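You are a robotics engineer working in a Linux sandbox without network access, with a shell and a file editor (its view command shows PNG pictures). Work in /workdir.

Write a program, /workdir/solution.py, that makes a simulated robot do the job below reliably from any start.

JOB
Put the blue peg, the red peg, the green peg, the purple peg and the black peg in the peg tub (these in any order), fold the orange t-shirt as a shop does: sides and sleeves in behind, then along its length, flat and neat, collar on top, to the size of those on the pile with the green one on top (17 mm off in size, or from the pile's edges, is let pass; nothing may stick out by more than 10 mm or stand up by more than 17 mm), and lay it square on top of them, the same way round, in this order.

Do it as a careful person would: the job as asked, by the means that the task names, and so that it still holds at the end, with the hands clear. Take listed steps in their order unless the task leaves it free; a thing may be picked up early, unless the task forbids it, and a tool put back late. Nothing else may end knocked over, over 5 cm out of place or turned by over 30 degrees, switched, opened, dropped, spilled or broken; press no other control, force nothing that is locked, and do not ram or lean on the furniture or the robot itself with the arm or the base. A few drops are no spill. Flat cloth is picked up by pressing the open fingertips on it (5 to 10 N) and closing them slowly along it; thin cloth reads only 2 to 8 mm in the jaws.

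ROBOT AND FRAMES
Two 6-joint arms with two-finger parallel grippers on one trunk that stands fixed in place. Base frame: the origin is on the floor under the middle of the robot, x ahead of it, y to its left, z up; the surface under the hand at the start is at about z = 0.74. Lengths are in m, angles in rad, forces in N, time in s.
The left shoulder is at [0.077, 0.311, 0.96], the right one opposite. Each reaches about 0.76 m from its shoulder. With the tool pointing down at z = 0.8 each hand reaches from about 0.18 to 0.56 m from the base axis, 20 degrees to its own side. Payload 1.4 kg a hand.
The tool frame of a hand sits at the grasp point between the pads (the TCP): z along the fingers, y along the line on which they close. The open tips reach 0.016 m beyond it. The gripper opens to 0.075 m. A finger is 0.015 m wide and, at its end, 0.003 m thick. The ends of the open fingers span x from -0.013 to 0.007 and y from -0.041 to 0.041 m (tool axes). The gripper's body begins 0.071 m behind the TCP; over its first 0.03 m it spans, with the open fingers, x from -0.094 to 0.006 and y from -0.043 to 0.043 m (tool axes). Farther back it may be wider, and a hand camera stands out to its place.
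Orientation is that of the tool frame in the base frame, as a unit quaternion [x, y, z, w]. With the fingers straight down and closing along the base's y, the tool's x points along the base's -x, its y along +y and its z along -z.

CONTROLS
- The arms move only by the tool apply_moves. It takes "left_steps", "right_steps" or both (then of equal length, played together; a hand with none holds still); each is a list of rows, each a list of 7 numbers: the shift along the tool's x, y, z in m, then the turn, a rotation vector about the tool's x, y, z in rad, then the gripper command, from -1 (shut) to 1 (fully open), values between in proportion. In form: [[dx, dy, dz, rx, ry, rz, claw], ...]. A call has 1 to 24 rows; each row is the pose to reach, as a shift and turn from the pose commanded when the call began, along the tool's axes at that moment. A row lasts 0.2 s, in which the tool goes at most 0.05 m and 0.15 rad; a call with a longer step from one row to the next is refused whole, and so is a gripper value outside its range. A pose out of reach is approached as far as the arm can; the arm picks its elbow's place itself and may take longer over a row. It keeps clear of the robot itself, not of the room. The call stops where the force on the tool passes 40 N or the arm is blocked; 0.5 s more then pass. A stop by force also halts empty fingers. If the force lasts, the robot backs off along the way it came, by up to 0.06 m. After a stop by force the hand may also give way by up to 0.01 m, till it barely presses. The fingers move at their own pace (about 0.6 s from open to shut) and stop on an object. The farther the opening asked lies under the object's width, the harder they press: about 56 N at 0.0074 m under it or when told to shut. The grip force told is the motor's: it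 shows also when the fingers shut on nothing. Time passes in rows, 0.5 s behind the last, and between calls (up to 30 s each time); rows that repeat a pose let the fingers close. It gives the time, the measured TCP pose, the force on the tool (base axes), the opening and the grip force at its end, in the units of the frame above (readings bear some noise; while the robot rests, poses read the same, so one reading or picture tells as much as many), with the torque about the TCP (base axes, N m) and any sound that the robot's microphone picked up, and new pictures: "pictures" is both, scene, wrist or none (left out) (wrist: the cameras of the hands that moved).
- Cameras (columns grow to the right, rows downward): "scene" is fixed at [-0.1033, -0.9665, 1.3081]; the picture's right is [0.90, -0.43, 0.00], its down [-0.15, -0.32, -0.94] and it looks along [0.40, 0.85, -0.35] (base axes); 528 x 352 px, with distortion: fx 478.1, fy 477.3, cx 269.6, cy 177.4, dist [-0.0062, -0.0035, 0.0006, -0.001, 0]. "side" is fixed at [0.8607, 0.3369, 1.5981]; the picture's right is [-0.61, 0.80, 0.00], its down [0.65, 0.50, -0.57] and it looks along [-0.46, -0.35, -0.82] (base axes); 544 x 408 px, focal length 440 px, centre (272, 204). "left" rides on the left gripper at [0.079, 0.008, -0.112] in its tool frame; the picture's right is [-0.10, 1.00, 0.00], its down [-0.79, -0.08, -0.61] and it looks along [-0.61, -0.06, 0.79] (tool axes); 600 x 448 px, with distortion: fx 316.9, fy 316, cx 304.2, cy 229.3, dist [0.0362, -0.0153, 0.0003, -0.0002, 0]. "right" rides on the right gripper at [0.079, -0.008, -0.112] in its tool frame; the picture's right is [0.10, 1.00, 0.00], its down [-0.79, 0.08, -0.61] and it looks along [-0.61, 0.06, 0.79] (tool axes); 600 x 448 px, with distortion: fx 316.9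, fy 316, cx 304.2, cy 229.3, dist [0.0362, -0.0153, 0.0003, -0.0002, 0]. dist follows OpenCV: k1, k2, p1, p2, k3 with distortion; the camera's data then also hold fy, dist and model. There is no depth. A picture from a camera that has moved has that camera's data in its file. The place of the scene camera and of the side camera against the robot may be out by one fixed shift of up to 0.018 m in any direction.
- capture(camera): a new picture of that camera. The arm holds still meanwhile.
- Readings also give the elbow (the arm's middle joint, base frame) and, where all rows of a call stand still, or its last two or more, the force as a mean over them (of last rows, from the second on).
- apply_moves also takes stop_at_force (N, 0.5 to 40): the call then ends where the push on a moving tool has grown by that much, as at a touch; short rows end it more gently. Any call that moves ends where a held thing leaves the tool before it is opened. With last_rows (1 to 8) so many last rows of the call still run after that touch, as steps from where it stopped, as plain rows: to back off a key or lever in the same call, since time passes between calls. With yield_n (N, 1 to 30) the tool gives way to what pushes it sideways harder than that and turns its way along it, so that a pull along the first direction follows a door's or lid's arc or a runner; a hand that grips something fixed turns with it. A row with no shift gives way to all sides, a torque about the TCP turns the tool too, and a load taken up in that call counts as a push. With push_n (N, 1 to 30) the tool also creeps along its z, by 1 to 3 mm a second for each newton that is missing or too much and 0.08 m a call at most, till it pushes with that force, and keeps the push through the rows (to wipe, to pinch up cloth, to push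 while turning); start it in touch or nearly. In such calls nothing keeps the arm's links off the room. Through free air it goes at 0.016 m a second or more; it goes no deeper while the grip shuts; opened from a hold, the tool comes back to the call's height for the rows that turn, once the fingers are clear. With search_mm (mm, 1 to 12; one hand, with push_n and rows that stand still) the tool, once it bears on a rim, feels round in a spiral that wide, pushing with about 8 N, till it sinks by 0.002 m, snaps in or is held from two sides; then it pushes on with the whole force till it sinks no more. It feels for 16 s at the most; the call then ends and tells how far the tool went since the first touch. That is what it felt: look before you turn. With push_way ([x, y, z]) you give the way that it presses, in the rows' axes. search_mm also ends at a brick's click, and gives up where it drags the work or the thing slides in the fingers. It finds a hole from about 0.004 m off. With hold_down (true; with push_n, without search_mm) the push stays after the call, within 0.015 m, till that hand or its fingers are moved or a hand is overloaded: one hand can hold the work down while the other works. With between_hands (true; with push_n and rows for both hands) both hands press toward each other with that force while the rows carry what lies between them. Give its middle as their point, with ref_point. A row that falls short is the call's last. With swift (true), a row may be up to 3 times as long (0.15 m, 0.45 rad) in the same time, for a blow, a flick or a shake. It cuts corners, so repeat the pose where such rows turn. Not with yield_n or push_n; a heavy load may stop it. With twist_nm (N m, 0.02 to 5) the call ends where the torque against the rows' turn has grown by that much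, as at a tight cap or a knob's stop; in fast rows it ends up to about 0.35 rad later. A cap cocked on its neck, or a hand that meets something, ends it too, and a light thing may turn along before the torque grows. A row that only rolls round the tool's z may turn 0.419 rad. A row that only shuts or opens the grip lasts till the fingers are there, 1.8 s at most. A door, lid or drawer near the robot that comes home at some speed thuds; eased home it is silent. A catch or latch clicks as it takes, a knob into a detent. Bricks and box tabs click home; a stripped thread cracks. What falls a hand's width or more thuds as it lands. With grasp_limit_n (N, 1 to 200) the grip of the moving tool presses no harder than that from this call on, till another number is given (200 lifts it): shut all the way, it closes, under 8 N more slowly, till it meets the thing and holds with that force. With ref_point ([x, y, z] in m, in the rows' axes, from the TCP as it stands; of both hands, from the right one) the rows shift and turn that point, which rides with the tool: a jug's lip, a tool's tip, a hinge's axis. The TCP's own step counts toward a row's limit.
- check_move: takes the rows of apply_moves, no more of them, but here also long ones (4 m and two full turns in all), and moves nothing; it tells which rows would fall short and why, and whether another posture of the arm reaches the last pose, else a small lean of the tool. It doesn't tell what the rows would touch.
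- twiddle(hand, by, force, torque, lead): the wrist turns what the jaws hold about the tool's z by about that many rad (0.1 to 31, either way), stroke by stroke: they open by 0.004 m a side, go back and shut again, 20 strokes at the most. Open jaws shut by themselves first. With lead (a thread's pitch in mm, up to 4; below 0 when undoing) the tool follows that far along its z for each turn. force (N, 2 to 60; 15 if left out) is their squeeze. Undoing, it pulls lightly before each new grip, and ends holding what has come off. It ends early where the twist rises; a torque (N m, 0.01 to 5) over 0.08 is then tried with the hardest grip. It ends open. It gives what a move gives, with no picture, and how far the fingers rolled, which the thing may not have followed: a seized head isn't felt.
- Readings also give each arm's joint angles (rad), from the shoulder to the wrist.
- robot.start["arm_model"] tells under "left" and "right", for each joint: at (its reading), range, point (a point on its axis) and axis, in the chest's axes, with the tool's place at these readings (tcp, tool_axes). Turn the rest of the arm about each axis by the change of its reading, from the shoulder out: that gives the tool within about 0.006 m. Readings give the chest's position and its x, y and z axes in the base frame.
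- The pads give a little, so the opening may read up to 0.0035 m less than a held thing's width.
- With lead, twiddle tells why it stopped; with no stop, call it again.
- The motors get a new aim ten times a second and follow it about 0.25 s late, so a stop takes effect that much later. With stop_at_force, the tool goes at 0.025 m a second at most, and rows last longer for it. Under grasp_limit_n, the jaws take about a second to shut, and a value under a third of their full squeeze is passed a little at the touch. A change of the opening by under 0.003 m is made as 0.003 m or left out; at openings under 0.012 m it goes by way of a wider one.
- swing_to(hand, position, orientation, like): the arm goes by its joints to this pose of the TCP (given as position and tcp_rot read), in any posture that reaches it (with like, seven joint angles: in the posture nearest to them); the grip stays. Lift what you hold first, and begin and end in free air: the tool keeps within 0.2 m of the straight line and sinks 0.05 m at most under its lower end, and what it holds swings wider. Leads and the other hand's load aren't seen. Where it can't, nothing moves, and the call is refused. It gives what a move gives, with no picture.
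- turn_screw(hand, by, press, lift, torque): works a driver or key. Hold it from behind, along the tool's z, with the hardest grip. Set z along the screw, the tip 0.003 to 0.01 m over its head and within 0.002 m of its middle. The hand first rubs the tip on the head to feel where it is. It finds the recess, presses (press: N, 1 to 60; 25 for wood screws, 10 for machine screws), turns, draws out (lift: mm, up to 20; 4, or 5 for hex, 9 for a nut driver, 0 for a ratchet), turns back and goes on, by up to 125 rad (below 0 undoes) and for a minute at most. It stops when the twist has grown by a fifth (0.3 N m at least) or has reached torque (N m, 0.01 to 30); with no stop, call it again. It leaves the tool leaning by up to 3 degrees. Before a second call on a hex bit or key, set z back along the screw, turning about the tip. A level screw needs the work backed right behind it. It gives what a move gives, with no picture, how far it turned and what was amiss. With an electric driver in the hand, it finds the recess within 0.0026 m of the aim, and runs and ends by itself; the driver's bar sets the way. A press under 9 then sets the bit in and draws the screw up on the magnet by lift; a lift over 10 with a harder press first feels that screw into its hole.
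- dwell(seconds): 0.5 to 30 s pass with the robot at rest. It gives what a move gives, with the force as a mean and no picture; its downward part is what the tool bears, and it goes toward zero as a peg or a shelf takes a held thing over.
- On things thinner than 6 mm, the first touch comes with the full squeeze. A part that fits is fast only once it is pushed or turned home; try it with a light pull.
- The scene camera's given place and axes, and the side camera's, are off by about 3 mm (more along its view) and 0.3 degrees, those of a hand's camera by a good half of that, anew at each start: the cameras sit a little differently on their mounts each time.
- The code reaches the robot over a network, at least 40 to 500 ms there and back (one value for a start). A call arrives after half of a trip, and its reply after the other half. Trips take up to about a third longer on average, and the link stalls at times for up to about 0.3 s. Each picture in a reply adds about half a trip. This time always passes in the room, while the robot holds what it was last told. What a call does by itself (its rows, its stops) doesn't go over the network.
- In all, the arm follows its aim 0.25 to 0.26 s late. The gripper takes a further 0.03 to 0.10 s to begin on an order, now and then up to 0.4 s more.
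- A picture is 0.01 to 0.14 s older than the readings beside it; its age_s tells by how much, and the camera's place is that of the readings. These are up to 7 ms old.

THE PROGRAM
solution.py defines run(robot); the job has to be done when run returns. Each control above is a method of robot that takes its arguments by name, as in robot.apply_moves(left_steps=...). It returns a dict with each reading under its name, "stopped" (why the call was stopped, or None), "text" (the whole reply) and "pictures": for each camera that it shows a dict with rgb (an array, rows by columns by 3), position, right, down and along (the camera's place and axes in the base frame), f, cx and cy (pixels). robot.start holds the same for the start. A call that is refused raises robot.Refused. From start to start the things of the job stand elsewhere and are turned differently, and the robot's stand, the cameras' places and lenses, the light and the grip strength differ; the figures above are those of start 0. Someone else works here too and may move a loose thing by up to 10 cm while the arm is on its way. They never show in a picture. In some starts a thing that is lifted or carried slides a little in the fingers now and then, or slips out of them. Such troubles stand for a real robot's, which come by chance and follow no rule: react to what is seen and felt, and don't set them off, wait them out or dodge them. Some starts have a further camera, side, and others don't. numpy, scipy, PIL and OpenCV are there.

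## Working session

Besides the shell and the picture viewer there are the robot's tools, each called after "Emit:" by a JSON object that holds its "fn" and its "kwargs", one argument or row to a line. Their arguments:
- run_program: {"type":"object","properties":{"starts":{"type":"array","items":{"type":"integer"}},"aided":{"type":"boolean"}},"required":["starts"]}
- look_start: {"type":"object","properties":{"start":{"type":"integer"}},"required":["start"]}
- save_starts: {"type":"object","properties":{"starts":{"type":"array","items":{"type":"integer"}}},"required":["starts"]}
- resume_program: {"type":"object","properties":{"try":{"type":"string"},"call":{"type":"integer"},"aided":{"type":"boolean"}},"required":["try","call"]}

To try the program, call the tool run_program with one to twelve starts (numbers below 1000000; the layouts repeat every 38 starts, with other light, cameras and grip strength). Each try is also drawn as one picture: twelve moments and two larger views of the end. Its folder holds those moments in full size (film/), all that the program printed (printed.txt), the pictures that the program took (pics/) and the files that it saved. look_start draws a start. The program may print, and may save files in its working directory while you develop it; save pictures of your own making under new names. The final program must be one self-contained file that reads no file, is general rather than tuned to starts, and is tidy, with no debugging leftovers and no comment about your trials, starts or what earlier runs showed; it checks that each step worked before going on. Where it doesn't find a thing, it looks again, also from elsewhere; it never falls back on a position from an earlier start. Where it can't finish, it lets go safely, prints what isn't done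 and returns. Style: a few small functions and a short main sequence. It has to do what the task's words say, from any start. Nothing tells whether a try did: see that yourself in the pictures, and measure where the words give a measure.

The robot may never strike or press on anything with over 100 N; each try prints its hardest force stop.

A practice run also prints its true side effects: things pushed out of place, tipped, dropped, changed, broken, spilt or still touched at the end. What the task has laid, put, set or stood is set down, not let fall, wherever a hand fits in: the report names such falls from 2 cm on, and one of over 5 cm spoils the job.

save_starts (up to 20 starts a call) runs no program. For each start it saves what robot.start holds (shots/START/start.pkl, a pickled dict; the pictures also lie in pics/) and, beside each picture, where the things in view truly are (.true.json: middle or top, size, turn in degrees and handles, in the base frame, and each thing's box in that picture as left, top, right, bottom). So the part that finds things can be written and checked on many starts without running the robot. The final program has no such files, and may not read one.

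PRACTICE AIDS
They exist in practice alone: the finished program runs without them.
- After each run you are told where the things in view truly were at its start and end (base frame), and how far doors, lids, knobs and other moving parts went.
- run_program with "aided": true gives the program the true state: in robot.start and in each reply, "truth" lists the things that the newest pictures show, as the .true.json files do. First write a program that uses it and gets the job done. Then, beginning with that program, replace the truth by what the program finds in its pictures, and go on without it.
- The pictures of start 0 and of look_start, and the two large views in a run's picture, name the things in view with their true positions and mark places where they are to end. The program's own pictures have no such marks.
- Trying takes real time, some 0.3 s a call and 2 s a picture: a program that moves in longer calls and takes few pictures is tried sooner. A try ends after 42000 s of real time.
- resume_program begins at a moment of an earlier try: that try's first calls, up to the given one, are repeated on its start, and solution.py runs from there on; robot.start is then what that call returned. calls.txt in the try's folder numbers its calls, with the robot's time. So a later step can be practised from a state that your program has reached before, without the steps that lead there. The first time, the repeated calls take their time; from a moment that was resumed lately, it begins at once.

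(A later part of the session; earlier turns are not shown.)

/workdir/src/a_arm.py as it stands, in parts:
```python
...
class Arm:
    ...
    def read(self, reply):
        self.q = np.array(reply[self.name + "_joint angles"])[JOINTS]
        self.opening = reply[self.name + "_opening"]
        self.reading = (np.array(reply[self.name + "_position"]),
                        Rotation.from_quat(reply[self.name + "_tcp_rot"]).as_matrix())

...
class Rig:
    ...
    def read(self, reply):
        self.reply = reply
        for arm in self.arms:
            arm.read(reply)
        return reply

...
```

Emit:
{"fn": "run_program", "kwargs": {
  "starts": [34,3,11,19,30,24,12,28,14,26,36,37],
  "aided": true
}}

```text
start 34: the program ran to its end; ended at 249 s after 114 calls; force stops 0; side effects: none; picture: runs/021_start34/film.png
truly, at the start (base frame, m): blue peg middle [0.392, 0.362, 0.748], turned 163.0 degrees; red peg middle [0.363, 0.239, 0.748], turned -3.0 degrees; green peg middle [0.424, 0.159, 0.748], turned -33.0 degrees; purple peg middle [0.52, 0.329, 0.748], turned 134.0 degrees; black peg middle [0.521, 0.174, 0.748], turned 23.0 degrees; orange t-shirt middle [0.585, -0.135, 0.742], its own corners (two of the hem, then the upper outer ends) [[0.342, -0.284, 0.742], [0.366, 0.048, 0.742], [0.718, 0.109, 0.743], [0.681, -0.395, 0.743]], the middle of its top edge [0.787, -0.15, 0.742], 100% lying open; peg tub middle [0.656, 0.251, 0.77], turned -74.0 degrees
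truly, at the end (base frame, m): blue peg middle [0.392, 0.362, 0.748], turned 163.0 degrees; red peg middle [0.363, 0.239, 0.748], turned -3.0 degrees; green peg middle [0.441, 0.235, 0.748], turned -11.0 degrees; purple peg middle [0.52, 0.329, 0.748], turned 134.0 degrees; black peg middle [0.532, 0.209, 0.748], turned -2.0 degrees; orange t-shirt middle [0.523, 0.065, 0.744], its own corners (two of the hem, then the upper outer ends) [[0.261, 0.091, 0.714], [0.405, 0.232, 0.742], [0.763, 0.185, 0.741], [0.439, -0.166, 0.741]], the middle of its top edge [0.679, -0.06, 0.742], 87% lying open; folded green t-shirt middle [0.511, -0.495, 0.771], turned -90.0 degrees; folded cream t-shirt middle [0.51, -0.493, 0.75], turned -92.0 degrees

start 3: the program ran to its end; ended at 236 s after 138 calls; force stops 1, the hardest at 40 N; side effects: none; picture: runs/021_start3/film.png
truly, at the start (base frame, m): blue peg middle [0.351, 0.353, 0.748], turned 8.0 degrees; peg tub top [0.588, 0.239, 0.744], turned -157.0 degrees; red peg middle [0.324, 0.279, 0.748], turned -28.0 degrees; green peg middle [0.409, 0.096, 0.748], turned -31.0 degrees; purple peg middle [0.422, 0.29, 0.748], turned 5.0 degrees; black peg middle [0.375, 0.182, 0.748], turned -109.0 degrees; orange t-shirt middle [0.543, -0.129, 0.742], its own corners (two of the hem, then the upper outer ends) [[0.314, -0.299, 0.742], [0.309, 0.034, 0.742], [0.654, 0.125, 0.743], [0.661, -0.38, 0.743]], the middle of its top edge [0.746, -0.126, 0.742], 100% lying open; peg tub middle [0.588, 0.239, 0.77], turned -67.0 degrees
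truly, at the end (base frame, m): blue peg middle [0.351, 0.353, 0.748], turned 8.0 degrees; peg tub top [0.588, 0.239, 0.744], turned -157.0 degrees; red peg middle [0.324, 0.279, 0.748], turned -28.0 degrees; green peg middle [0.421, 0.24, 0.748], turned 1.0 degrees; purple peg middle [0.426, 0.301, 0.748], turned -12.0 degrees; black peg middle [0.377, 0.264, 0.748], turned -111.0 degrees; orange t-shirt middle [0.48, 0.063, 0.745], its own corners (two of the hem, then the upper outer ends) [[0.21, 0.079, 0.727], [0.344, 0.233, 0.742], [0.696, 0.166, 0.742], [0.433, -0.18, 0.741]], the middle of its top edge [0.652, -0.038, 0.742], 84% lying open; folded green t-shirt middle [0.491, -0.517, 0.771], turned -60.0 degrees; folded cream t-shirt middle [0.488, -0.52, 0.75], turned -62.0 degrees; peg tub middle [0.588, 0.239, 0.77], turned -67.0 degrees

start 11: the program ran to its end; ended at 343 s after 179 calls; force stops 0; side effects: none; picture: runs/021_start11/film.png
truly, at the start (base frame, m): blue peg middle [0.394, 0.111, 0.748], turned 40.0 degrees; peg tub top [0.7, 0.05, 0.744], turned 163.0 degrees; red peg middle [0.457, -0.078, 0.748], turned 23.0 degrees; green peg middle [0.351, -0.037, 0.748], turned -4.0 degrees; purple peg middle [0.534, 0.159, 0.748], turned -113.0 degrees; black peg middle [0.395, 0.03, 0.748], turned -24.0 degrees; orange t-shirt middle [0.582, -0.337, 0.742], its own corners (two of the hem, then the upper outer ends) [[0.339, -0.486, 0.742], [0.363, -0.154, 0.742], [0.715, -0.093, 0.743], [0.678, -0.597, 0.743]], the middle of its top edge [0.784, -0.351, 0.742], 100% lying open; peg tub middle [0.7, 0.05, 0.77], turned -107.0 degrees
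truly, at the end (base frame, m): blue peg middle [0.366, 0.133, 0.748], turned 72.0 degrees; peg tub top [0.7, 0.05, 0.744], turned 163.0 degrees; red peg middle [0.467, 0.224, 0.748], turned -3.0 degrees; green peg middle [0.333, 0.004, 0.748], turned 68.0 degrees; purple peg middle [0.549, 0.187, 0.748], turned -136.0 degrees; black peg middle [0.376, 0.1, 0.748], turned 68.0 degrees; orange t-shirt middle [0.502, 0.038, 0.752], its own corners (two of the hem, then the upper outer ends) [[0.343, -0.02, 0.757], [0.384, 0.184, 0.742], [0.632, -0.008, 0.764], [0.414, -0.164, 0.742]], the middle of its top edge [0.622, -0.084, 0.772], 52% lying open

start 19: the program ran to its end; ended at 311 s after 160 calls; force stops 1, the hardest at 40 N; side effects: none; picture: runs/021_start19/film.png
truly, at the start (base frame, m): blue peg middle [0.431, 0.2, 0.748], turned 21.0 degrees; peg tub top [0.656, 0.11, 0.744], turned 176.0 degrees; red peg middle [0.409, -0.027, 0.748], turned -31.0 degrees; green peg middle [0.301, 0.045, 0.748], turned 25.0 degrees; purple peg middle [0.51, 0.058, 0.748], turned 17.0 degrees; black peg middle [0.407, 0.061, 0.748], turned 105.0 degrees; orange t-shirt middle [0.551, -0.266, 0.742], its own corners (two of the hem, then the upper outer ends) [[0.325, -0.44, 0.742], [0.314, -0.108, 0.742], [0.657, -0.01, 0.743], [0.674, -0.514, 0.743]], the middle of its top edge [0.754, -0.259, 0.742], 100% lying open; peg tub middle [0.656, 0.11, 0.77], turned -94.0 degrees
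truly, at the end (base frame, m): blue peg middle [0.437, 0.261, 0.748], turned 3.0 degrees; peg tub top [0.656, 0.11, 0.744], turned 176.0 degrees; red peg middle [0.434, 0.24, 0.748], turned -1.0 degrees; green peg middle [0.262, 0.108, 0.748], turned 67.0 degrees; purple peg middle [0.536, 0.138, 0.748], turned -51.0 degrees; black peg middle [0.362, 0.263, 0.748], turned 149.0 degrees; orange t-shirt middle [0.475, 0.055, 0.749], its own corners (two of the hem, then the upper outer ends) [[0.242, 0.058, 0.764], [0.352, 0.252, 0.742], [0.633, 0.034, 0.771], [0.442, -0.177, 0.741]], the middle of its top edge [0.637, -0.041, 0.757], 65% lying open

start 30: the program ran to its end; ended at 261 s after 149 calls; force stops 0; side effects: none; picture: runs/021_start30/film.png
truly, at the start (base frame, m): blue peg middle [0.363, 0.174, 0.748], turned -8.0 degrees; red peg middle [0.475, -0.004, 0.748], turned -17.0 degrees; green peg middle [0.373, -0.003, 0.748], turned 7.0 degrees; purple peg middle [0.514, 0.198, 0.748], turned 117.0 degrees; black peg middle [0.458, 0.112, 0.748], turned -20.0 degrees; orange t-shirt middle [0.574, -0.262, 0.742], its own corners (two of the hem, then the upper outer ends) [[0.337, -0.421, 0.742], [0.348, -0.088, 0.742], [0.697, -0.014, 0.743], [0.68, -0.518, 0.743]], the middle of its top edge [0.777, -0.269, 0.742], 100% lying open; peg tub middle [0.611, 0.067, 0.77], turned -89.0 degrees
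truly, at the end (base frame, m): blue peg middle [0.358, 0.201, 0.748], turned 38.0 degrees; peg tub top [0.616, 0.088, 0.744], turned 171.0 degrees; red peg middle [0.525, 0.141, 0.748], turned -68.0 degrees; green peg middle [0.334, 0.14, 0.748], turned 56.0 degrees; purple peg middle [0.525, 0.206, 0.748], turned 113.0 degrees; black peg middle [0.48, 0.225, 0.748], turned -48.0 degrees; orange t-shirt middle [0.453, -0.394, 0.739], its own corners (two of the hem, then the upper outer ends) [[0.271, -0.537, 0.671], [0.276, -0.229, 0.695], [0.571, -0.153, 0.741], [0.522, -0.618, 0.741]], the middle of its top edge [0.647, -0.407, 0.742], 89% lying open

start 24: the program ran to its end; ended at 244 s after 139 calls; force stops 0; side effects: none; picture: runs/021_start24/film.png
truly, at the start (base frame, m): blue peg middle [0.423, 0.27, 0.748], turned -20.0 degrees; peg tub top [0.707, 0.121, 0.744], turned 154.0 degrees; red peg middle [0.36, 0.149, 0.748], turned -1.0 degrees; green peg middle [0.41, -0.002, 0.748], turned 12.0 degrees; purple peg middle [0.406, 0.198, 0.748], turned 175.0 degrees; black peg middle [0.437, 0.092, 0.748], turned -7.0 degrees; orange t-shirt middle [0.609, -0.233, 0.742], its own corners (two of the hem, then the upper outer ends) [[0.388, -0.413, 0.742], [0.368, -0.081, 0.742], [0.708, 0.026, 0.743], [0.739, -0.478, 0.743]], the middle of its top edge [0.811, -0.221, 0.742], 100% lying open; peg tub middle [0.707, 0.121, 0.77], turned -116.0 degrees
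truly, at the end (base frame, m): blue peg middle [0.423, 0.27, 0.748], turned -20.0 degrees; peg tub top [0.707, 0.121, 0.744], turned 154.0 degrees; red peg middle [0.34, 0.17, 0.748], turned 49.0 degrees; green peg middle [0.426, 0.21, 0.748], turned 50.0 degrees; purple peg middle [0.376, 0.232, 0.748], turned -149.0 degrees; black peg middle [0.399, 0.209, 0.748], turned 54.0 degrees; orange t-shirt middle [0.54, 0.067, 0.751], its own corners (two of the hem, then the upper outer ends) [[0.301, 0.046, 0.742], [0.411, 0.177, 0.757], [0.648, 0.08, 0.764], [0.535, -0.164, 0.742]], the middle of its top edge [0.709, -0.008, 0.757], 59% lying open; folded green t-shirt middle [0.59, -0.634, 0.771], turned -93.0 degrees

start 12: the program ran to its end; ended at 215 s after 117 calls; force stops 0; side effects: none; picture: runs/021_start12/film.png
truly, at the start (base frame, m): blue peg middle [0.357, 0.336, 0.748], turned 22.0 degrees; peg tub top [0.532, 0.241, 0.744], turned 147.0 degrees; red peg middle [0.21, 0.245, 0.748], turned -4.0 degrees; green peg middle [0.266, 0.101, 0.748], turned -43.0 degrees; purple peg middle [0.34, 0.251, 0.748], turned -2.0 degrees; black peg middle [0.374, 0.099, 0.748], turned -20.0 degrees; orange t-shirt middle [0.41, -0.199, 0.742], its own corners (two of the hem, then the upper outer ends) [[0.177, -0.364, 0.742], [0.18, -0.031, 0.742], [0.527, 0.052, 0.743], [0.523, -0.453, 0.743]], the middle of its top edge [0.613, -0.201, 0.742], 100% lying open; peg tub middle [0.532, 0.241, 0.77], turned -123.0 degrees
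truly, at the end (base frame, m): blue peg middle [0.357, 0.336, 0.748], turned 22.0 degrees; red peg middle [0.209, 0.255, 0.748], turned 12.0 degrees; green peg middle [0.278, 0.239, 0.748], turned -5.0 degrees; purple peg middle [0.341, 0.254, 0.748], turned -7.0 degrees; black peg middle [0.386, 0.177, 0.748], turned -28.0 degrees; orange t-shirt middle [0.352, 0.045, 0.745], its own corners (two of the hem, then the upper outer ends) [[0.12, -0.016, 0.736], [0.205, 0.231, 0.761], [0.551, 0.15, 0.747], [0.321, -0.189, 0.741]], the middle of its top edge [0.526, -0.038, 0.742], 80% lying open; folded green t-shirt middle [0.327, -0.552, 0.771], turned -98.0 degrees; folded cream t-shirt middle [0.326, -0.556, 0.75], turned -100.0 degrees; peg tub middle [0.532, 0.241, 0.77], turned -123.0 degrees

start 28: the program ran to its end; ended at 250 s after 143 calls; force stops 0; side effects: none; picture: runs/021_start28/film.png
truly, at the start (base frame, m): blue peg middle [0.313, 0.163, 0.748], turned 19.0 degrees; red peg middle [0.338, -0.082, 0.748], turned -29.0 degrees; green peg middle [0.278, 0.016, 0.748], turned 32.0 degrees; purple peg middle [0.495, 0.095, 0.748], turned 1.0 degrees; black peg middle [0.385, 0.065, 0.748], turned -16.0 degrees; orange t-shirt middle [0.521, -0.334, 0.742], its own corners (two of the hem, then the upper outer ends) [[0.293, -0.506, 0.742], [0.286, -0.173, 0.742], [0.63, -0.079, 0.743], [0.641, -0.584, 0.743]], the middle of its top edge [0.724, -0.33, 0.742], 100% lying open; peg tub middle [0.636, 0.053, 0.77], turned -90.0 degrees
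truly, at the end (base frame, m): blue peg middle [0.307, 0.173, 0.748], turned 38.0 degrees; red peg middle [0.299, 0.112, 0.748], turned 76.0 degrees; green peg middle [0.263, 0.033, 0.748], turned 65.0 degrees; purple peg middle [0.509, 0.127, 0.748], turned -37.0 degrees; black peg middle [0.384, 0.236, 0.748], turned 22.0 degrees; orange t-shirt middle [0.417, -0.494, 0.744], its own corners (two of the hem, then the upper outer ends) [[0.164, -0.448, 0.708], [0.375, -0.226, 0.742], [0.657, -0.398, 0.745], [0.365, -0.672, 0.741]], the middle of its top edge [0.556, -0.638, 0.742], 93% lying open; folded green t-shirt middle [0.367, -0.776, 0.771], turned -113.0 degrees

start 14: the program ran to its end; ended at 204 s after 118 calls; force stops 0; side effects: none; picture: runs/021_start14/film.png
truly, at the start (base frame, m): blue peg middle [0.249, 0.293, 0.748], turned 9.0 degrees; peg tub top [0.584, 0.183, 0.744], turned -172.0 degrees; red peg middle [0.381, 0.076, 0.748], turned -34.0 degrees; green peg middle [0.281, 0.191, 0.748], turned 163.0 degrees; purple peg middle [0.446, 0.272, 0.748], turned -17.0 degrees; black peg middle [0.389, 0.149, 0.748], turned -8.0 degrees; orange t-shirt middle [0.479, -0.184, 0.742], its own corners (two of the hem, then the upper outer ends) [[0.249, -0.352, 0.742], [0.246, -0.019, 0.742], [0.592, 0.069, 0.743], [0.594, -0.435, 0.742]], the middle of its top edge [0.682, -0.183, 0.742], 100% lying open; peg tub middle [0.584, 0.183, 0.77], turned -82.0 degrees
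truly, at the end (base frame, m): blue peg middle [0.249, 0.293, 0.748], turned 9.0 degrees; peg tub top [0.584, 0.183, 0.744], turned -172.0 degrees; red peg middle [0.392, 0.216, 0.748], turned -27.0 degrees; green peg middle [0.277, 0.236, 0.748], turned 174.0 degrees; purple peg middle [0.446, 0.272, 0.748], turned -17.0 degrees; black peg middle [0.412, 0.23, 0.748], turned -23.0 degrees; orange t-shirt middle [0.427, 0.068, 0.748], its own corners (two of the hem, then the upper outer ends) [[0.17, 0.042, 0.737], [0.271, 0.225, 0.742], [0.613, 0.111, 0.758], [0.428, -0.169, 0.741]], the middle of its top edge [0.614, 0.007, 0.768], 70% lying open; folded green t-shirt middle [0.483, -0.568, 0.771], turned -72.0 degrees; folded cream t-shirt middle [0.482, -0.563, 0.75], turned -74.0 degrees; peg tub middle [0.584, 0.183, 0.77], turned -82.0 degrees

start 26: the program ran to its end; ended at 277 s after 140 calls; force stops 0; side effects: none; picture: runs/021_start26/film.png
truly, at the start (base frame, m): blue peg middle [0.311, 0.212, 0.748], turned 13.0 degrees; peg tub top [0.541, 0.076, 0.744], turned 152.0 degrees; red peg middle [0.362, 0.014, 0.748], turned 2.0 degrees; green peg middle [0.256, -0.035, 0.748], turned 178.0 degrees; purple peg middle [0.324, 0.142, 0.748], turned 18.0 degrees; black peg middle [0.279, 0.072, 0.748], turned -1.0 degrees; orange t-shirt middle [0.445, -0.3, 0.742], its own corners (two of the hem, then the upper outer ends) [[0.214, -0.467, 0.742], [0.213, -0.134, 0.742], [0.559, -0.048, 0.743], [0.558, -0.552, 0.742]], the middle of its top edge [0.648, -0.3, 0.742], 100% lying open; peg tub middle [0.541, 0.076, 0.77], turned -118.0 degrees
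truly, at the end (base frame, m): blue peg middle [0.311, 0.25, 0.748], turned 8.0 degrees; red peg middle [0.388, 0.164, 0.748], turned -55.0 degrees; green peg middle [0.228, 0.181, 0.748], turned -152.0 degrees; purple peg middle [0.338, 0.223, 0.748], turned -14.0 degrees; black peg middle [0.256, 0.216, 0.748], turned 15.0 degrees; orange t-shirt middle [0.421, -0.412, 0.743], its own corners (two of the hem, then the upper outer ends) [[0.159, -0.451, 0.714], [0.297, -0.172, 0.742], [0.618, -0.245, 0.741], [0.413, -0.622, 0.741]], the middle of its top edge [0.598, -0.503, 0.742], 96% lying open; folded green t-shirt middle [0.479, -0.719, 0.771], turned -96.0 degrees; peg tub middle [0.541, 0.076, 0.77], turned -118.0 degrees; folded cream t-shirt middle [0.479, -0.727, 0.75], turned -99.0 degrees

start 36: the program ran to its end; ended at 252 s after 137 calls; force stops 0; side effects: none; picture: runs/021_start36/film.png
truly, at the start (base frame, m): blue peg middle [0.268, 0.271, 0.748], turned 7.0 degrees; peg tub top [0.602, 0.181, 0.744], turned 141.0 degrees; red peg middle [0.256, 0.209, 0.748], turned 11.0 degrees; green peg middle [0.277, 0.062, 0.748], turned 23.0 degrees; purple peg middle [0.384, 0.262, 0.748], turned 97.0 degrees; black peg middle [0.346, 0.127, 0.748], turned 17.0 degrees; orange t-shirt middle [0.489, -0.18, 0.742], its own corners (two of the hem, then the upper outer ends) [[0.257, -0.347, 0.742], [0.258, -0.014, 0.742], [0.603, 0.072, 0.743], [0.604, -0.433, 0.743]], the middle of its top edge [0.692, -0.18, 0.742], 100% lying open; peg tub middle [0.602, 0.181, 0.77], turned -129.0 degrees
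truly, at the end (base frame, m): blue peg middle [0.268, 0.271, 0.748], turned 7.0 degrees; peg tub top [0.602, 0.181, 0.744], turned 141.0 degrees; red peg middle [0.256, 0.209, 0.748], turned 11.0 degrees; green peg middle [0.244, 0.16, 0.748], turned 54.0 degrees; purple peg middle [0.385, 0.264, 0.748], turned 99.0 degrees; black peg middle [0.342, 0.232, 0.748], turned 15.0 degrees; orange t-shirt middle [0.405, 0.02, 0.745], its own corners (two of the hem, then the upper outer ends) [[0.165, 0.008, 0.692], [0.284, 0.212, 0.762], [0.591, 0.109, 0.75], [0.383, -0.213, 0.741]], the middle of its top edge [0.58, -0.058, 0.742], 85% lying open; folded green t-shirt middle [0.496, -0.615, 0.771], turned -87.0 degrees; folded cream t-shirt middle [0.497, -0.611, 0.75], turned -89.0 degrees; peg tub middle [0.602, 0.181, 0.77], turned -129.0 degrees

start 37: the program ran to its end; ended at 338 s after 195 calls; force stops 2, the hardest at 45 N; side effects: none; picture: runs/021_start37/film.png
truly, at the start (base frame, m): blue peg middle [0.293, 0.236, 0.748], turned 0.0 degrees; peg tub top [0.587, 0.158, 0.744], turned 159.0 degrees; red peg middle [0.249, 0.183, 0.748], turned -22.0 degrees; green peg middle [0.342, 0.038, 0.748], turned 32.0 degrees; purple peg middle [0.428, 0.189, 0.748], turned -25.0 degrees; black peg middle [0.436, 0.08, 0.748], turned 8.0 degrees; orange t-shirt middle [0.482, -0.216, 0.742], its own corners (two of the hem, then the upper outer ends) [[0.261, -0.396, 0.742], [0.241, -0.063, 0.742], [0.582, 0.043, 0.743], [0.612, -0.461, 0.743]], the middle of its top edge [0.684, -0.204, 0.742], 100% lying open; peg tub middle [0.587, 0.158, 0.77], turned -111.0 degrees
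truly, at the end (base frame, m): blue peg middle [0.289, 0.25, 0.748], turned 11.0 degrees; peg tub top [0.587, 0.158, 0.744], turned 159.0 degrees; red peg middle [0.236, 0.212, 0.748], turned 15.0 degrees; green peg middle [0.395, 0.218, 0.748], turned -41.0 degrees; purple peg middle [0.44, 0.208, 0.748], turned -37.0 degrees; black peg middle [0.453, 0.17, 0.748], turned -36.0 degrees; orange t-shirt middle [0.424, -0.126, 0.743], its own corners (two of the hem, then the upper outer ends) [[0.159, -0.192, 0.717], [0.279, 0.103, 0.744], [0.617, 0.062, 0.742], [0.431, -0.354, 0.741]], the middle of its top edge [0.609, -0.201, 0.742], 100% lying open; folded green t-shirt middle [0.465, -0.666, 0.771], turned -121.0 degrees; folded cream t-shirt middle [0.465, -0.658, 0.75], turned -123.0 degrees; peg tub middle [0.587, 0.158, 0.77], turned -111.0 degrees
```

```bash
cd /workdir; for r in runs/021_*; do echo "== $r $(grep -E 'END|Trace|Failed' $r/dev.txt | cut -c1-120)"; python3 - $r <<'EOF'
import sys,re
L=open(sys.argv[1]+'/dev.txt').read().split('\n'); on=False; row=''
for l in L:
    if ' home ' in l: on=True
    if not on: continue
    f=lambda s:[float(x) for x in re.findall(r'-?\d+\.\d*(?:e-?\d+)?',s)]
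    if ' push ' in l:
        v=f(l.split('push')[1]); row+='\n  push %3.0f e%+.0f '%(v[0]*57.3, 1000*(v[1] if v[0] else v[2]))
    if ' touch ' in l: v=f(l.split('err')[1]); row+='floor %+.0f tilt %s Fz %.0f | '%(v[2]+3,l.split('tilt ')[1][:2],v[3])
    if ' leg ' in l: v=f(l.split('leg')[1]); row+='%+.0f/%.0f '%(v[3]+1000*v[0],v[4])
    if 'STOP' in l or 'ASTRAY' in l or 'SHORT' in l: row+=' STOP '
print(row[1:])
EOF
done
```

```text
== runs/021_start11 [337.4|1851] END [-0.0014  0.006 ] 3.9717
  push -90 e-26 floor +5 tilt 38 Fz 6 | -5/-2 -3/-2 -1/-2 +1/-2 
  push -90 e+13 floor +1 tilt 38 Fz 6 | -5/-1 -4/-0 +1/0 +3/2 
  push -90 e+13 floor +2 tilt 38 Fz 5 | -4/-2 +3/2 +0/2 +0/1 
  push -90 e+13 floor +2 tilt 38 Fz 3 | -1/2 +1/2 +2/2 +1/2 
  push -90 e+13 floor +3 tilt 37 Fz 6 | +1/2 -2/1 +0/2 -2/2 
  push -90 e+13 floor +4 tilt 45 Fz 7 | +10/3 +14/3 +17/4 
  push   0 e+26 floor +6 tilt 38 Fz 5 | +9/2 +14/3 
== runs/021_start12 [210.0|1416] END [0.0215 0.0015] -2.7422
  push -90 e+46 floor +1 tilt 38 Fz 3 | -4/-0 -2/0 +0/1 +1/1 
  push -90 e-13 floor +0 tilt 29 Fz 7 | -5/-1 -4/-2 -0/-2 +1/-2 
  push -90 e-13 floor +2 tilt 37 Fz 4 | -4/-2 +0/-3 +1/-2 -1/-2 
  push -90 e+13 floor +1 tilt 38 Fz 6 | -4/-2 -1/0 
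== runs/021_start14 [200.2|1362] END [0.0097 0.0107] -8.7898
  push -90 e-26 floor +4 tilt 37 Fz 5 | -5/-2 +0/-2 -1/-2 
  push -90 e+26 floor +3 tilt 38 Fz 5 | -6/-2 -1/0 +2/1 +3/2 
  push -90 e-26 floor +2 tilt 38 Fz 6 | -5/-0 -4/-2 -2/-1 +1/-2 
  push -90 e+13 floor +2 tilt 37 Fz 4 | +1/1 +1/1 +0/1 +1/2 
== runs/021_start19 [306.3|1611] END [-0.0059  0.0112] 3.2592
  push -90 e-26 floor +2 tilt 38 Fz 6 | -4/-0 -3/-2 -0/-2 +0/-3 
  push -90 e+13 floor -2 tilt 38 Fz 6 |  STOP 
  push -90 e+13 floor -2 tilt 38 Fz 5 | -5/-2 +0/1 +2/3 -1/2 
  push -90 e+13 floor -1 tilt 37 Fz 2 | -5/-0 +4/3 +4/4 +5/5 
  push -90 e+0 floor -3 tilt 38 Fz 3 | +2/2 +0/2 +1/3 +2/0 
  push -90 e+13 floor -5 tilt 37 Fz 2 | +8/1 +8/4 +11/3 +11/2 
  push -90 e-46 floor -1 tilt 37 Fz 1 | +7/2 -8/0 -6/-2 
== runs/021_start24 [239.8|1315] END [-0.0066 -0.0012] 0.3646
  push -90 e-26 floor +2 tilt 38 Fz 5 | -5/-2 -2/-2 +1/-2 +0/-2 
  push -90 e+26 floor -0 tilt 38 Fz 4 | -5/-2 +1/2 +1/1 +1/2 
  push -90 e+13 floor +1 tilt 38 Fz 3 | -4/-2 +5/1 +2/1 +2/2 
  push -90 e+13 floor +1 tilt 38 Fz 3 | -3/2 +2/2 +1/1 +1/1 
  push -90 e+26 floor +2 tilt 38 Fz 5 | +6/2 +2/1 
  push   0 e-0 floor +1 tilt 38 Fz 5 | +2/1 +1/2 +1/2 
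== runs/021_start26 [272.4|2326] END [0.0015 0.0204] 4.089
  push -90 e-26 floor +4 tilt 38 Fz 8 | -3/-1 -3/-1 -3/-2 -1/-3 
  push -90 e+26 floor +3 tilt 39 Fz 6 | -4/-1 +0/2 +0/2 -0/2 
  push -90 e+13 floor +3 tilt 38 Fz 5 | -4/0 +2/2 +2/2 +1/1 
  push -90 e+13 floor +3 tilt 38 Fz 5 | -4/-0 +2/1 +2/2 +1/2 
  push   0 e+46 floor +1 tilt 38 Fz 7 | +2/2 -2/2 
  push -90 e+0 floor +4 tilt 38 Fz 5 | -2/-0 -3/-0 +2/2 +3/2 
== runs/021_start28 [245.5|2222] END [-0.0106 -0.0041] 1.1994
  push -90 e+0 floor +3 tilt 38 Fz 5 | -4/-2 -3/-3 -0/-2 
  push -90 e+13 floor +2 tilt 38 Fz 5 | -4/-1 -3/-1 -3/-1 -2/-2 
  push -90 e+13 floor +2 tilt 38 Fz 5 | -4/-0 -4/-1 -4/-1 -0/-1 
  push -90 e+13 floor +2 tilt 38 Fz 5 | -4/0 +2/1 +1/3 +1/2 
  push -90 e+13 floor +3 tilt 38 Fz 5 | -4/-0 +3/2 +1/2 +0/2 
  push -90 e+13 floor +4 tilt 38 Fz 5 | -4/1 +0/1 +2/1 +0/1 
== runs/021_start3 [232.9|1398] END [0.0107 0.0017] -0.568
  push -90 e-26 floor +3 tilt 38 Fz 5 | -4/0 -4/-1 -1/-3 +0/-1 
  push -90 e+46 floor +1 tilt 38 Fz 5 | -4/-1 +3/2 +2/2 
  push -90 e-46 floor +1 tilt 38 Fz 6 |  STOP 
  push -90 e-46 floor +1 tilt 38 Fz 5 | -5/-3 -0/-3 -1/-2 +1/-3 
  push -90 e+13 floor +1 tilt 37 Fz 9 | -2/2 -2/2 -0/2 
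== runs/021_start30 [256.9|2231] END [-0.0055 -0.0065] 2.2196
  push -90 e+0 floor +6 tilt 38 Fz 6 | -4/0 -3/-2 -2/-1 -1/-2 
  push -90 e+0 floor +4 tilt 38 Fz 5 | -4/-2 -3/-2 -2/-2 -2/-3 
  push -90 e+13 floor +3 tilt 38 Fz 8 | -3/1 -2/2 -2/2 -0/1 
  push -90 e+13 floor +4 tilt 38 Fz 5 | +1/2 +1/2 +1/2 +1/1 
  push -90 e+0 floor +5 tilt 38 Fz 5 | +6/2 +2/2 +3/2 +4/2 
  push   0 e+26 floor +7 tilt 38 Fz 4 | +10/2 +12/3 +13/3 
== runs/021_start34 [243.0|1244] END [0.0012 0.0038] 4.1734
  push -90 e-46 floor +3 tilt 38 Fz 6 | -5/-2 -1/-2 -1/-2 -1/-1 
  push -90 e+46 floor +1 tilt 38 Fz 3 | -2/-2 +3/2 +2/2 +0/2 
  push   0 e+13 floor +3 tilt 38 Fz 8 | +1/4 -1/3 
  push -90 e+13 floor +1 tilt 38 Fz 4 | -4/-0 -3/-1 +3/1 +5/1 
== runs/021_start36 [247.5|1609] END [0.0109 0.0023] 7.6298
  push -90 e-26 floor +1 tilt 38 Fz 5 | -2/-1 -2/-2 -0/-2 +1/-2 
  push -90 e+0 floor -0 tilt 38 Fz 5 | -4/-2 -5/-2 -0/-3 +0/-2 
  push -90 e+26 floor +1 tilt 38 Fz 2 | -3/-3 +1/2 +3/1 +2/1 
  push   0 e+26 floor +6 tilt 38 Fz 9 | +0/2 -4/2 -1/-2 
  push -90 e-13 floor -3 tilt 38 Fz 2 | -3/-2 -3/-2 -2/-3 -1/-3 
== runs/021_start37 [332.6|2155] END [-0.0121 -0.0021] -0.1732
  push -90 e-13 floor +6 tilt 38 Fz 6 | -3/0 -3/-1 -3/-0 -1/-3 
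  push -90 e+26 floor +6 tilt 38 Fz 5 | -4/-2 +2/1 +3/1 +1/2 
  push   0 e-26 floor +6 tilt 29 Fz 23 | -6/29  STOP 
  push   0 e-26 floor +6 tilt 30 Fz 20 | -2/2 -1/2 -1/2 
  push -90 e+26 floor +3 tilt 38 Fz 5 | -6/-1 +8/2 +9/3 +10/3 
  push -90 e+13 floor -1 tilt 30 Fz 8 | -6/1 -6/-1 +1/1 +6/2 
  push -90 e+0 floor -1 tilt 30 Fz 8 | -5/-1 -5/0 -4/-3 
  push   0 e+72 floor +5 tilt 38 Fz 26 |  STOP 
  push   0 e+72 floor +5 tilt 38 Fz 14 | -2/2 -4/3 
```

```bash
cd /workdir; for s in 11 19 30 37; do echo "== $s"; awk '/ home /{on=1} on' runs/021_start$s/dev.txt | grep -E " push |leg|touch|STOP| T " | cut -c14-175 | tail -n 19; done
```

```text
== 11
#141 leg 0.0 err [-2.3 -1.5  1.1] tilt 38 Fz 2.3 open 0.0 grip 39.4
#142 leg -0.0007 err [-0.2  1.5 -1.7] tilt 38 Fz 1.4 open 0.0 grip 39.7
#143 leg 0.0011 err [ 2.2  0.7 -1. ] tilt 38 Fz 2.1 open 0.0 grip 39.6
#144 leg 0.0012 err [ 1.6  1.2 -2.7] tilt 38 Fz 2.1 open 0.0 grip 38.7
T folded green t-shirt [0.532, -0.709, 0.771] -85.0 0
T folded cream t-shirt [0.535, -0.705, 0.75] -88.0 0
#150 push -1.5708 [0.013  0.0945] [ 0.5166 -0.7129  0.1013] to [ 0.5218 -0.7847  0.0293] of 7 7
#156 touch err [-2.2  2.4  0.7] tilt 45 Fz 6.8 open 0.0 grip 39.4
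#157 leg 0.0 err [ 3.3 -4.3 10.2] tilt 46 Fz 2.7 open 0.0 grip 39.0
#158 leg -0.003 err [12.2 -2.  16.8] tilt 47 Fz 2.7 open 0.0 grip 39.5
#159 leg -0.003 err [13.6 -1.6 19.6] tilt 48 Fz 3.5 open 0.0 grip 39.6
T folded green t-shirt [0.532, -0.773, 0.771] -100.0 0
T folded cream t-shirt [0.532, -0.777, 0.75] -103.0 0
#166 push 0.0 [-0.1145  0.026 ] [ 0.5177 -0.7822 -0.1595] to [ 0.5531 -0.7888 -0.2315] of 4 4
#170 touch err [ 0.8 -2.1  3.1] tilt 38 Fz 4.8 open 0.0 grip 38.8
#171 leg 0.0 err [ 6.3 -1.   9.3] tilt 39 Fz 1.5 open 0.0 grip 39.1
#172 leg -0.003 err [ 6.3 -6.  16.9] tilt 40 Fz 2.9 open 0.0 grip 38.8
T folded green t-shirt [0.566, -0.779, 0.771] -102.0 0
T folded cream t-shirt [0.563, -0.781, 0.75] -104.0 0
== 19
#120 leg -0.0017 err [ 2.5 -1.1  2.4] tilt 38 Fz 2.7 open 0.0 grip 42.5
#121 leg -0.0021 err [ 2.7 -1.9  4.1] tilt 39 Fz 0.5 open 0.0 grip 42.2
T folded green t-shirt [0.536, -0.61, 0.771] -74.0 0
T folded cream t-shirt [0.536, -0.603, 0.75] -76.0 0
#127 push -1.5708 [0.013  0.0945] [ 0.5406 -0.6121  0.3215] to [ 0.5671 -0.7043  0.2255] of 9 9
#133 touch err [-3.3  2.5 -7.7] tilt 37 Fz 2.2 open 0.0 grip 42.6
#134 leg 0.0 err [ 5.8 -3.3  8.2] tilt 39 Fz 1.4 open 0.0 grip 41.7
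#135 leg -0.003 err [ 8.4  0.8 11.1] tilt 39 Fz 3.8 open 0.0 grip 42.1
#136 leg -0.003 err [10.   0.4 13.6] tilt 40 Fz 2.9 open 0.0 grip 41.9
#137 leg -0.003 err [10.   0.5 14. ] tilt 40 Fz 2.5 open 0.0 grip 42.0
T folded green t-shirt [0.552, -0.694, 0.771] -88.0 0
T folded cream t-shirt [0.553, -0.692, 0.75] -90.0 0
#143 push -1.5708 [-0.0455  0.0945] [ 0.5559 -0.6982  0.0773] to [ 0.5626 -0.7457  0.2453] of 5 5
#149 touch err [-0.8  1.4 -3.9] tilt 37 Fz 1.3 open 0.0 grip 41.6
#150 leg 0.0 err [ 3.1 -3.3  6.8] tilt 38 Fz 1.5 open 0.0 grip 42.6
#151 leg -0.003 err [-5.7  3.1 -5.1] tilt 37 Fz 0.3 open 0.0 grip 42.6
#152 leg 0.0027 err [-3.   5.6 -8.5] tilt 37 Fz -2.5 open 0.0 grip 42.1
T folded green t-shirt [0.561, -0.727, 0.771] -73.0 0
T folded cream t-shirt [0.562, -0.722, 0.75] -75.0 0
== 30
#112 leg -0.0012 err [-1.3  3.7  2.4] tilt 38 Fz 2.2 open 0.0 grip 39.8
#113 leg -0.0019 err [-1.   4.3  2.6] tilt 38 Fz 1.4 open 0.0 grip 39.5
T folded green t-shirt [0.533, -0.612, 0.771] -84.0 0
T folded cream t-shirt [0.535, -0.609, 0.75] -87.0 0
#119 push -1.5708 [0.     0.0945] [ 0.5294 -0.615   0.1524] to [ 0.544  -0.7098  0.1524] of 9 9
#123 touch err [ 3.2 -0.4  1.7] tilt 38 Fz 5.0 open 0.0 grip 39.0
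#124 leg 0.0 err [ 5.8 -3.2  6.1] tilt 39 Fz 1.9 open 0.0 grip 38.9
#125 leg -0.003 err [4.7 1.3 5.5] tilt 39 Fz 1.7 open 0.0 grip 39.6
#126 leg -0.003 err [4.9 0.3 6.1] tilt 39 Fz 2.0 open 0.0 grip 39.5
#127 leg -0.003 err [ 4.8 -0.4  6.5] tilt 39 Fz 1.5 open 0.0 grip 39.3
T folded green t-shirt [0.547, -0.707, 0.771] -84.0 0
T folded cream t-shirt [0.549, -0.705, 0.75] -87.0 0
#133 push 0.0 [-0.1145  0.026 ] [ 0.5436 -0.7115  0.1412] to [ 0.5914 -0.7064  0.0452] of 5 5
#139 touch err [ 0.7 -4.6  4. ] tilt 38 Fz 4.2 open 0.0 grip 39.5
#140 leg 0.0 err [ 7.7  0.3 10. ] tilt 39 Fz 1.7 open 0.0 grip 39.3
#141 leg -0.003 err [ 1.7 -5.6 14.8] tilt 40 Fz 2.9 open 0.0 grip 39.3
#142 leg -0.003 err [ 1.2 -7.3 15.6] tilt 40 Fz 3.0 open 0.0 grip 39.7
T folded green t-shirt [0.588, -0.704, 0.771] -87.0 0
T folded cream t-shirt [0.587, -0.704, 0.75] -89.0 0
== 37
T folded cream t-shirt [0.461, -0.59, 0.75] -112.0 0
#153 push -1.5708 [0.     0.0945] [ 0.4635 -0.5972 -0.3332] to [ 0.4439 -0.6539 -0.3332] of 6 6
#157 touch err [-1.4  0.9 -3.7] tilt 30 Fz 8.1 open 0.0 grip 41.8
#158 leg 0.0 err [-1.9  3.3 -5.1] tilt 30 Fz -1.0 open 0.0 grip 41.8
#159 leg 0.0037 err [-3.   5.8 -8.3] tilt 30 Fz 0.1 open 0.0 grip 41.3
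#160 leg 0.0069 err [ -6.1   3.6 -11.3] tilt 30 Fz -2.7 open 0.0 grip 41.9
T folded green t-shirt [0.443, -0.651, 0.771] -108.0 0
T folded cream t-shirt [0.443, -0.647, 0.75] -110.0 0
#166 push 0.0 [-0.1145  0.0715] [ 0.4458 -0.6516 -0.2822] to [ 0.4796 -0.6639 -0.4802] of 4 4
#172 touch err [-4.2  2.7  2.2] tilt 38 Fz 26.5 open 0.0 grip 41.6
STOPPED 173 stopped in row 3 (right hand): the force on the tool passed its limit at 45 N (the reading
T folded green t-shirt [0.443, -0.651, 0.771] -108.0 0
T folded cream t-shirt [0.443, -0.647, 0.75] -110.0 0
#182 push 0.0 [-0.1145  0.0715] [ 0.4453 -0.6524 -0.2795] to [ 0.4792 -0.6645 -0.4775] of 4 4
#186 touch err [-0.6  1.9  1.8] tilt 38 Fz 13.5 open 0.0 grip 41.7
#187 leg 0.0 err [ 3.6  3.5 -1.9] tilt 38 Fz 2.2 open 0.0 grip 41.3
#188 leg 0.0014 err [-0.5  6.  -5.4] tilt 38 Fz 3.2 open 0.0 grip 41.6
T folded green t-shirt [0.465, -0.666, 0.771] -121.0 0
T folded cream t-shirt [0.465, -0.658, 0.75] -123.0 0
```

```bash
cd /workdir; python3 - <<'EOF'
import glob,cv2,numpy as np
ims=[]
for s,idx in ((11,(-2,-1)),(19,(-3,-2)),(30,(-2,-1)),(37,(-5,-1)),(3,(0,-1)),(24,(0,-1))):
    f=sorted(glob.glob(f'runs/021_start{s}/s*_pushed.jpg'))
    for i in idx:
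        im=cv2.resize(cv2.imread(f[i]),(450,336)); cv2.putText(im,f'{s} {i}',(5,20),0,0.7,(0,0,255),2); ims.append(im)
cv2.imwrite('dev/a.png',np.vstack([np.hstack(ims[i:i+4]) for i in (0,4,8)]))
EOF
```

```text
(no output)
```

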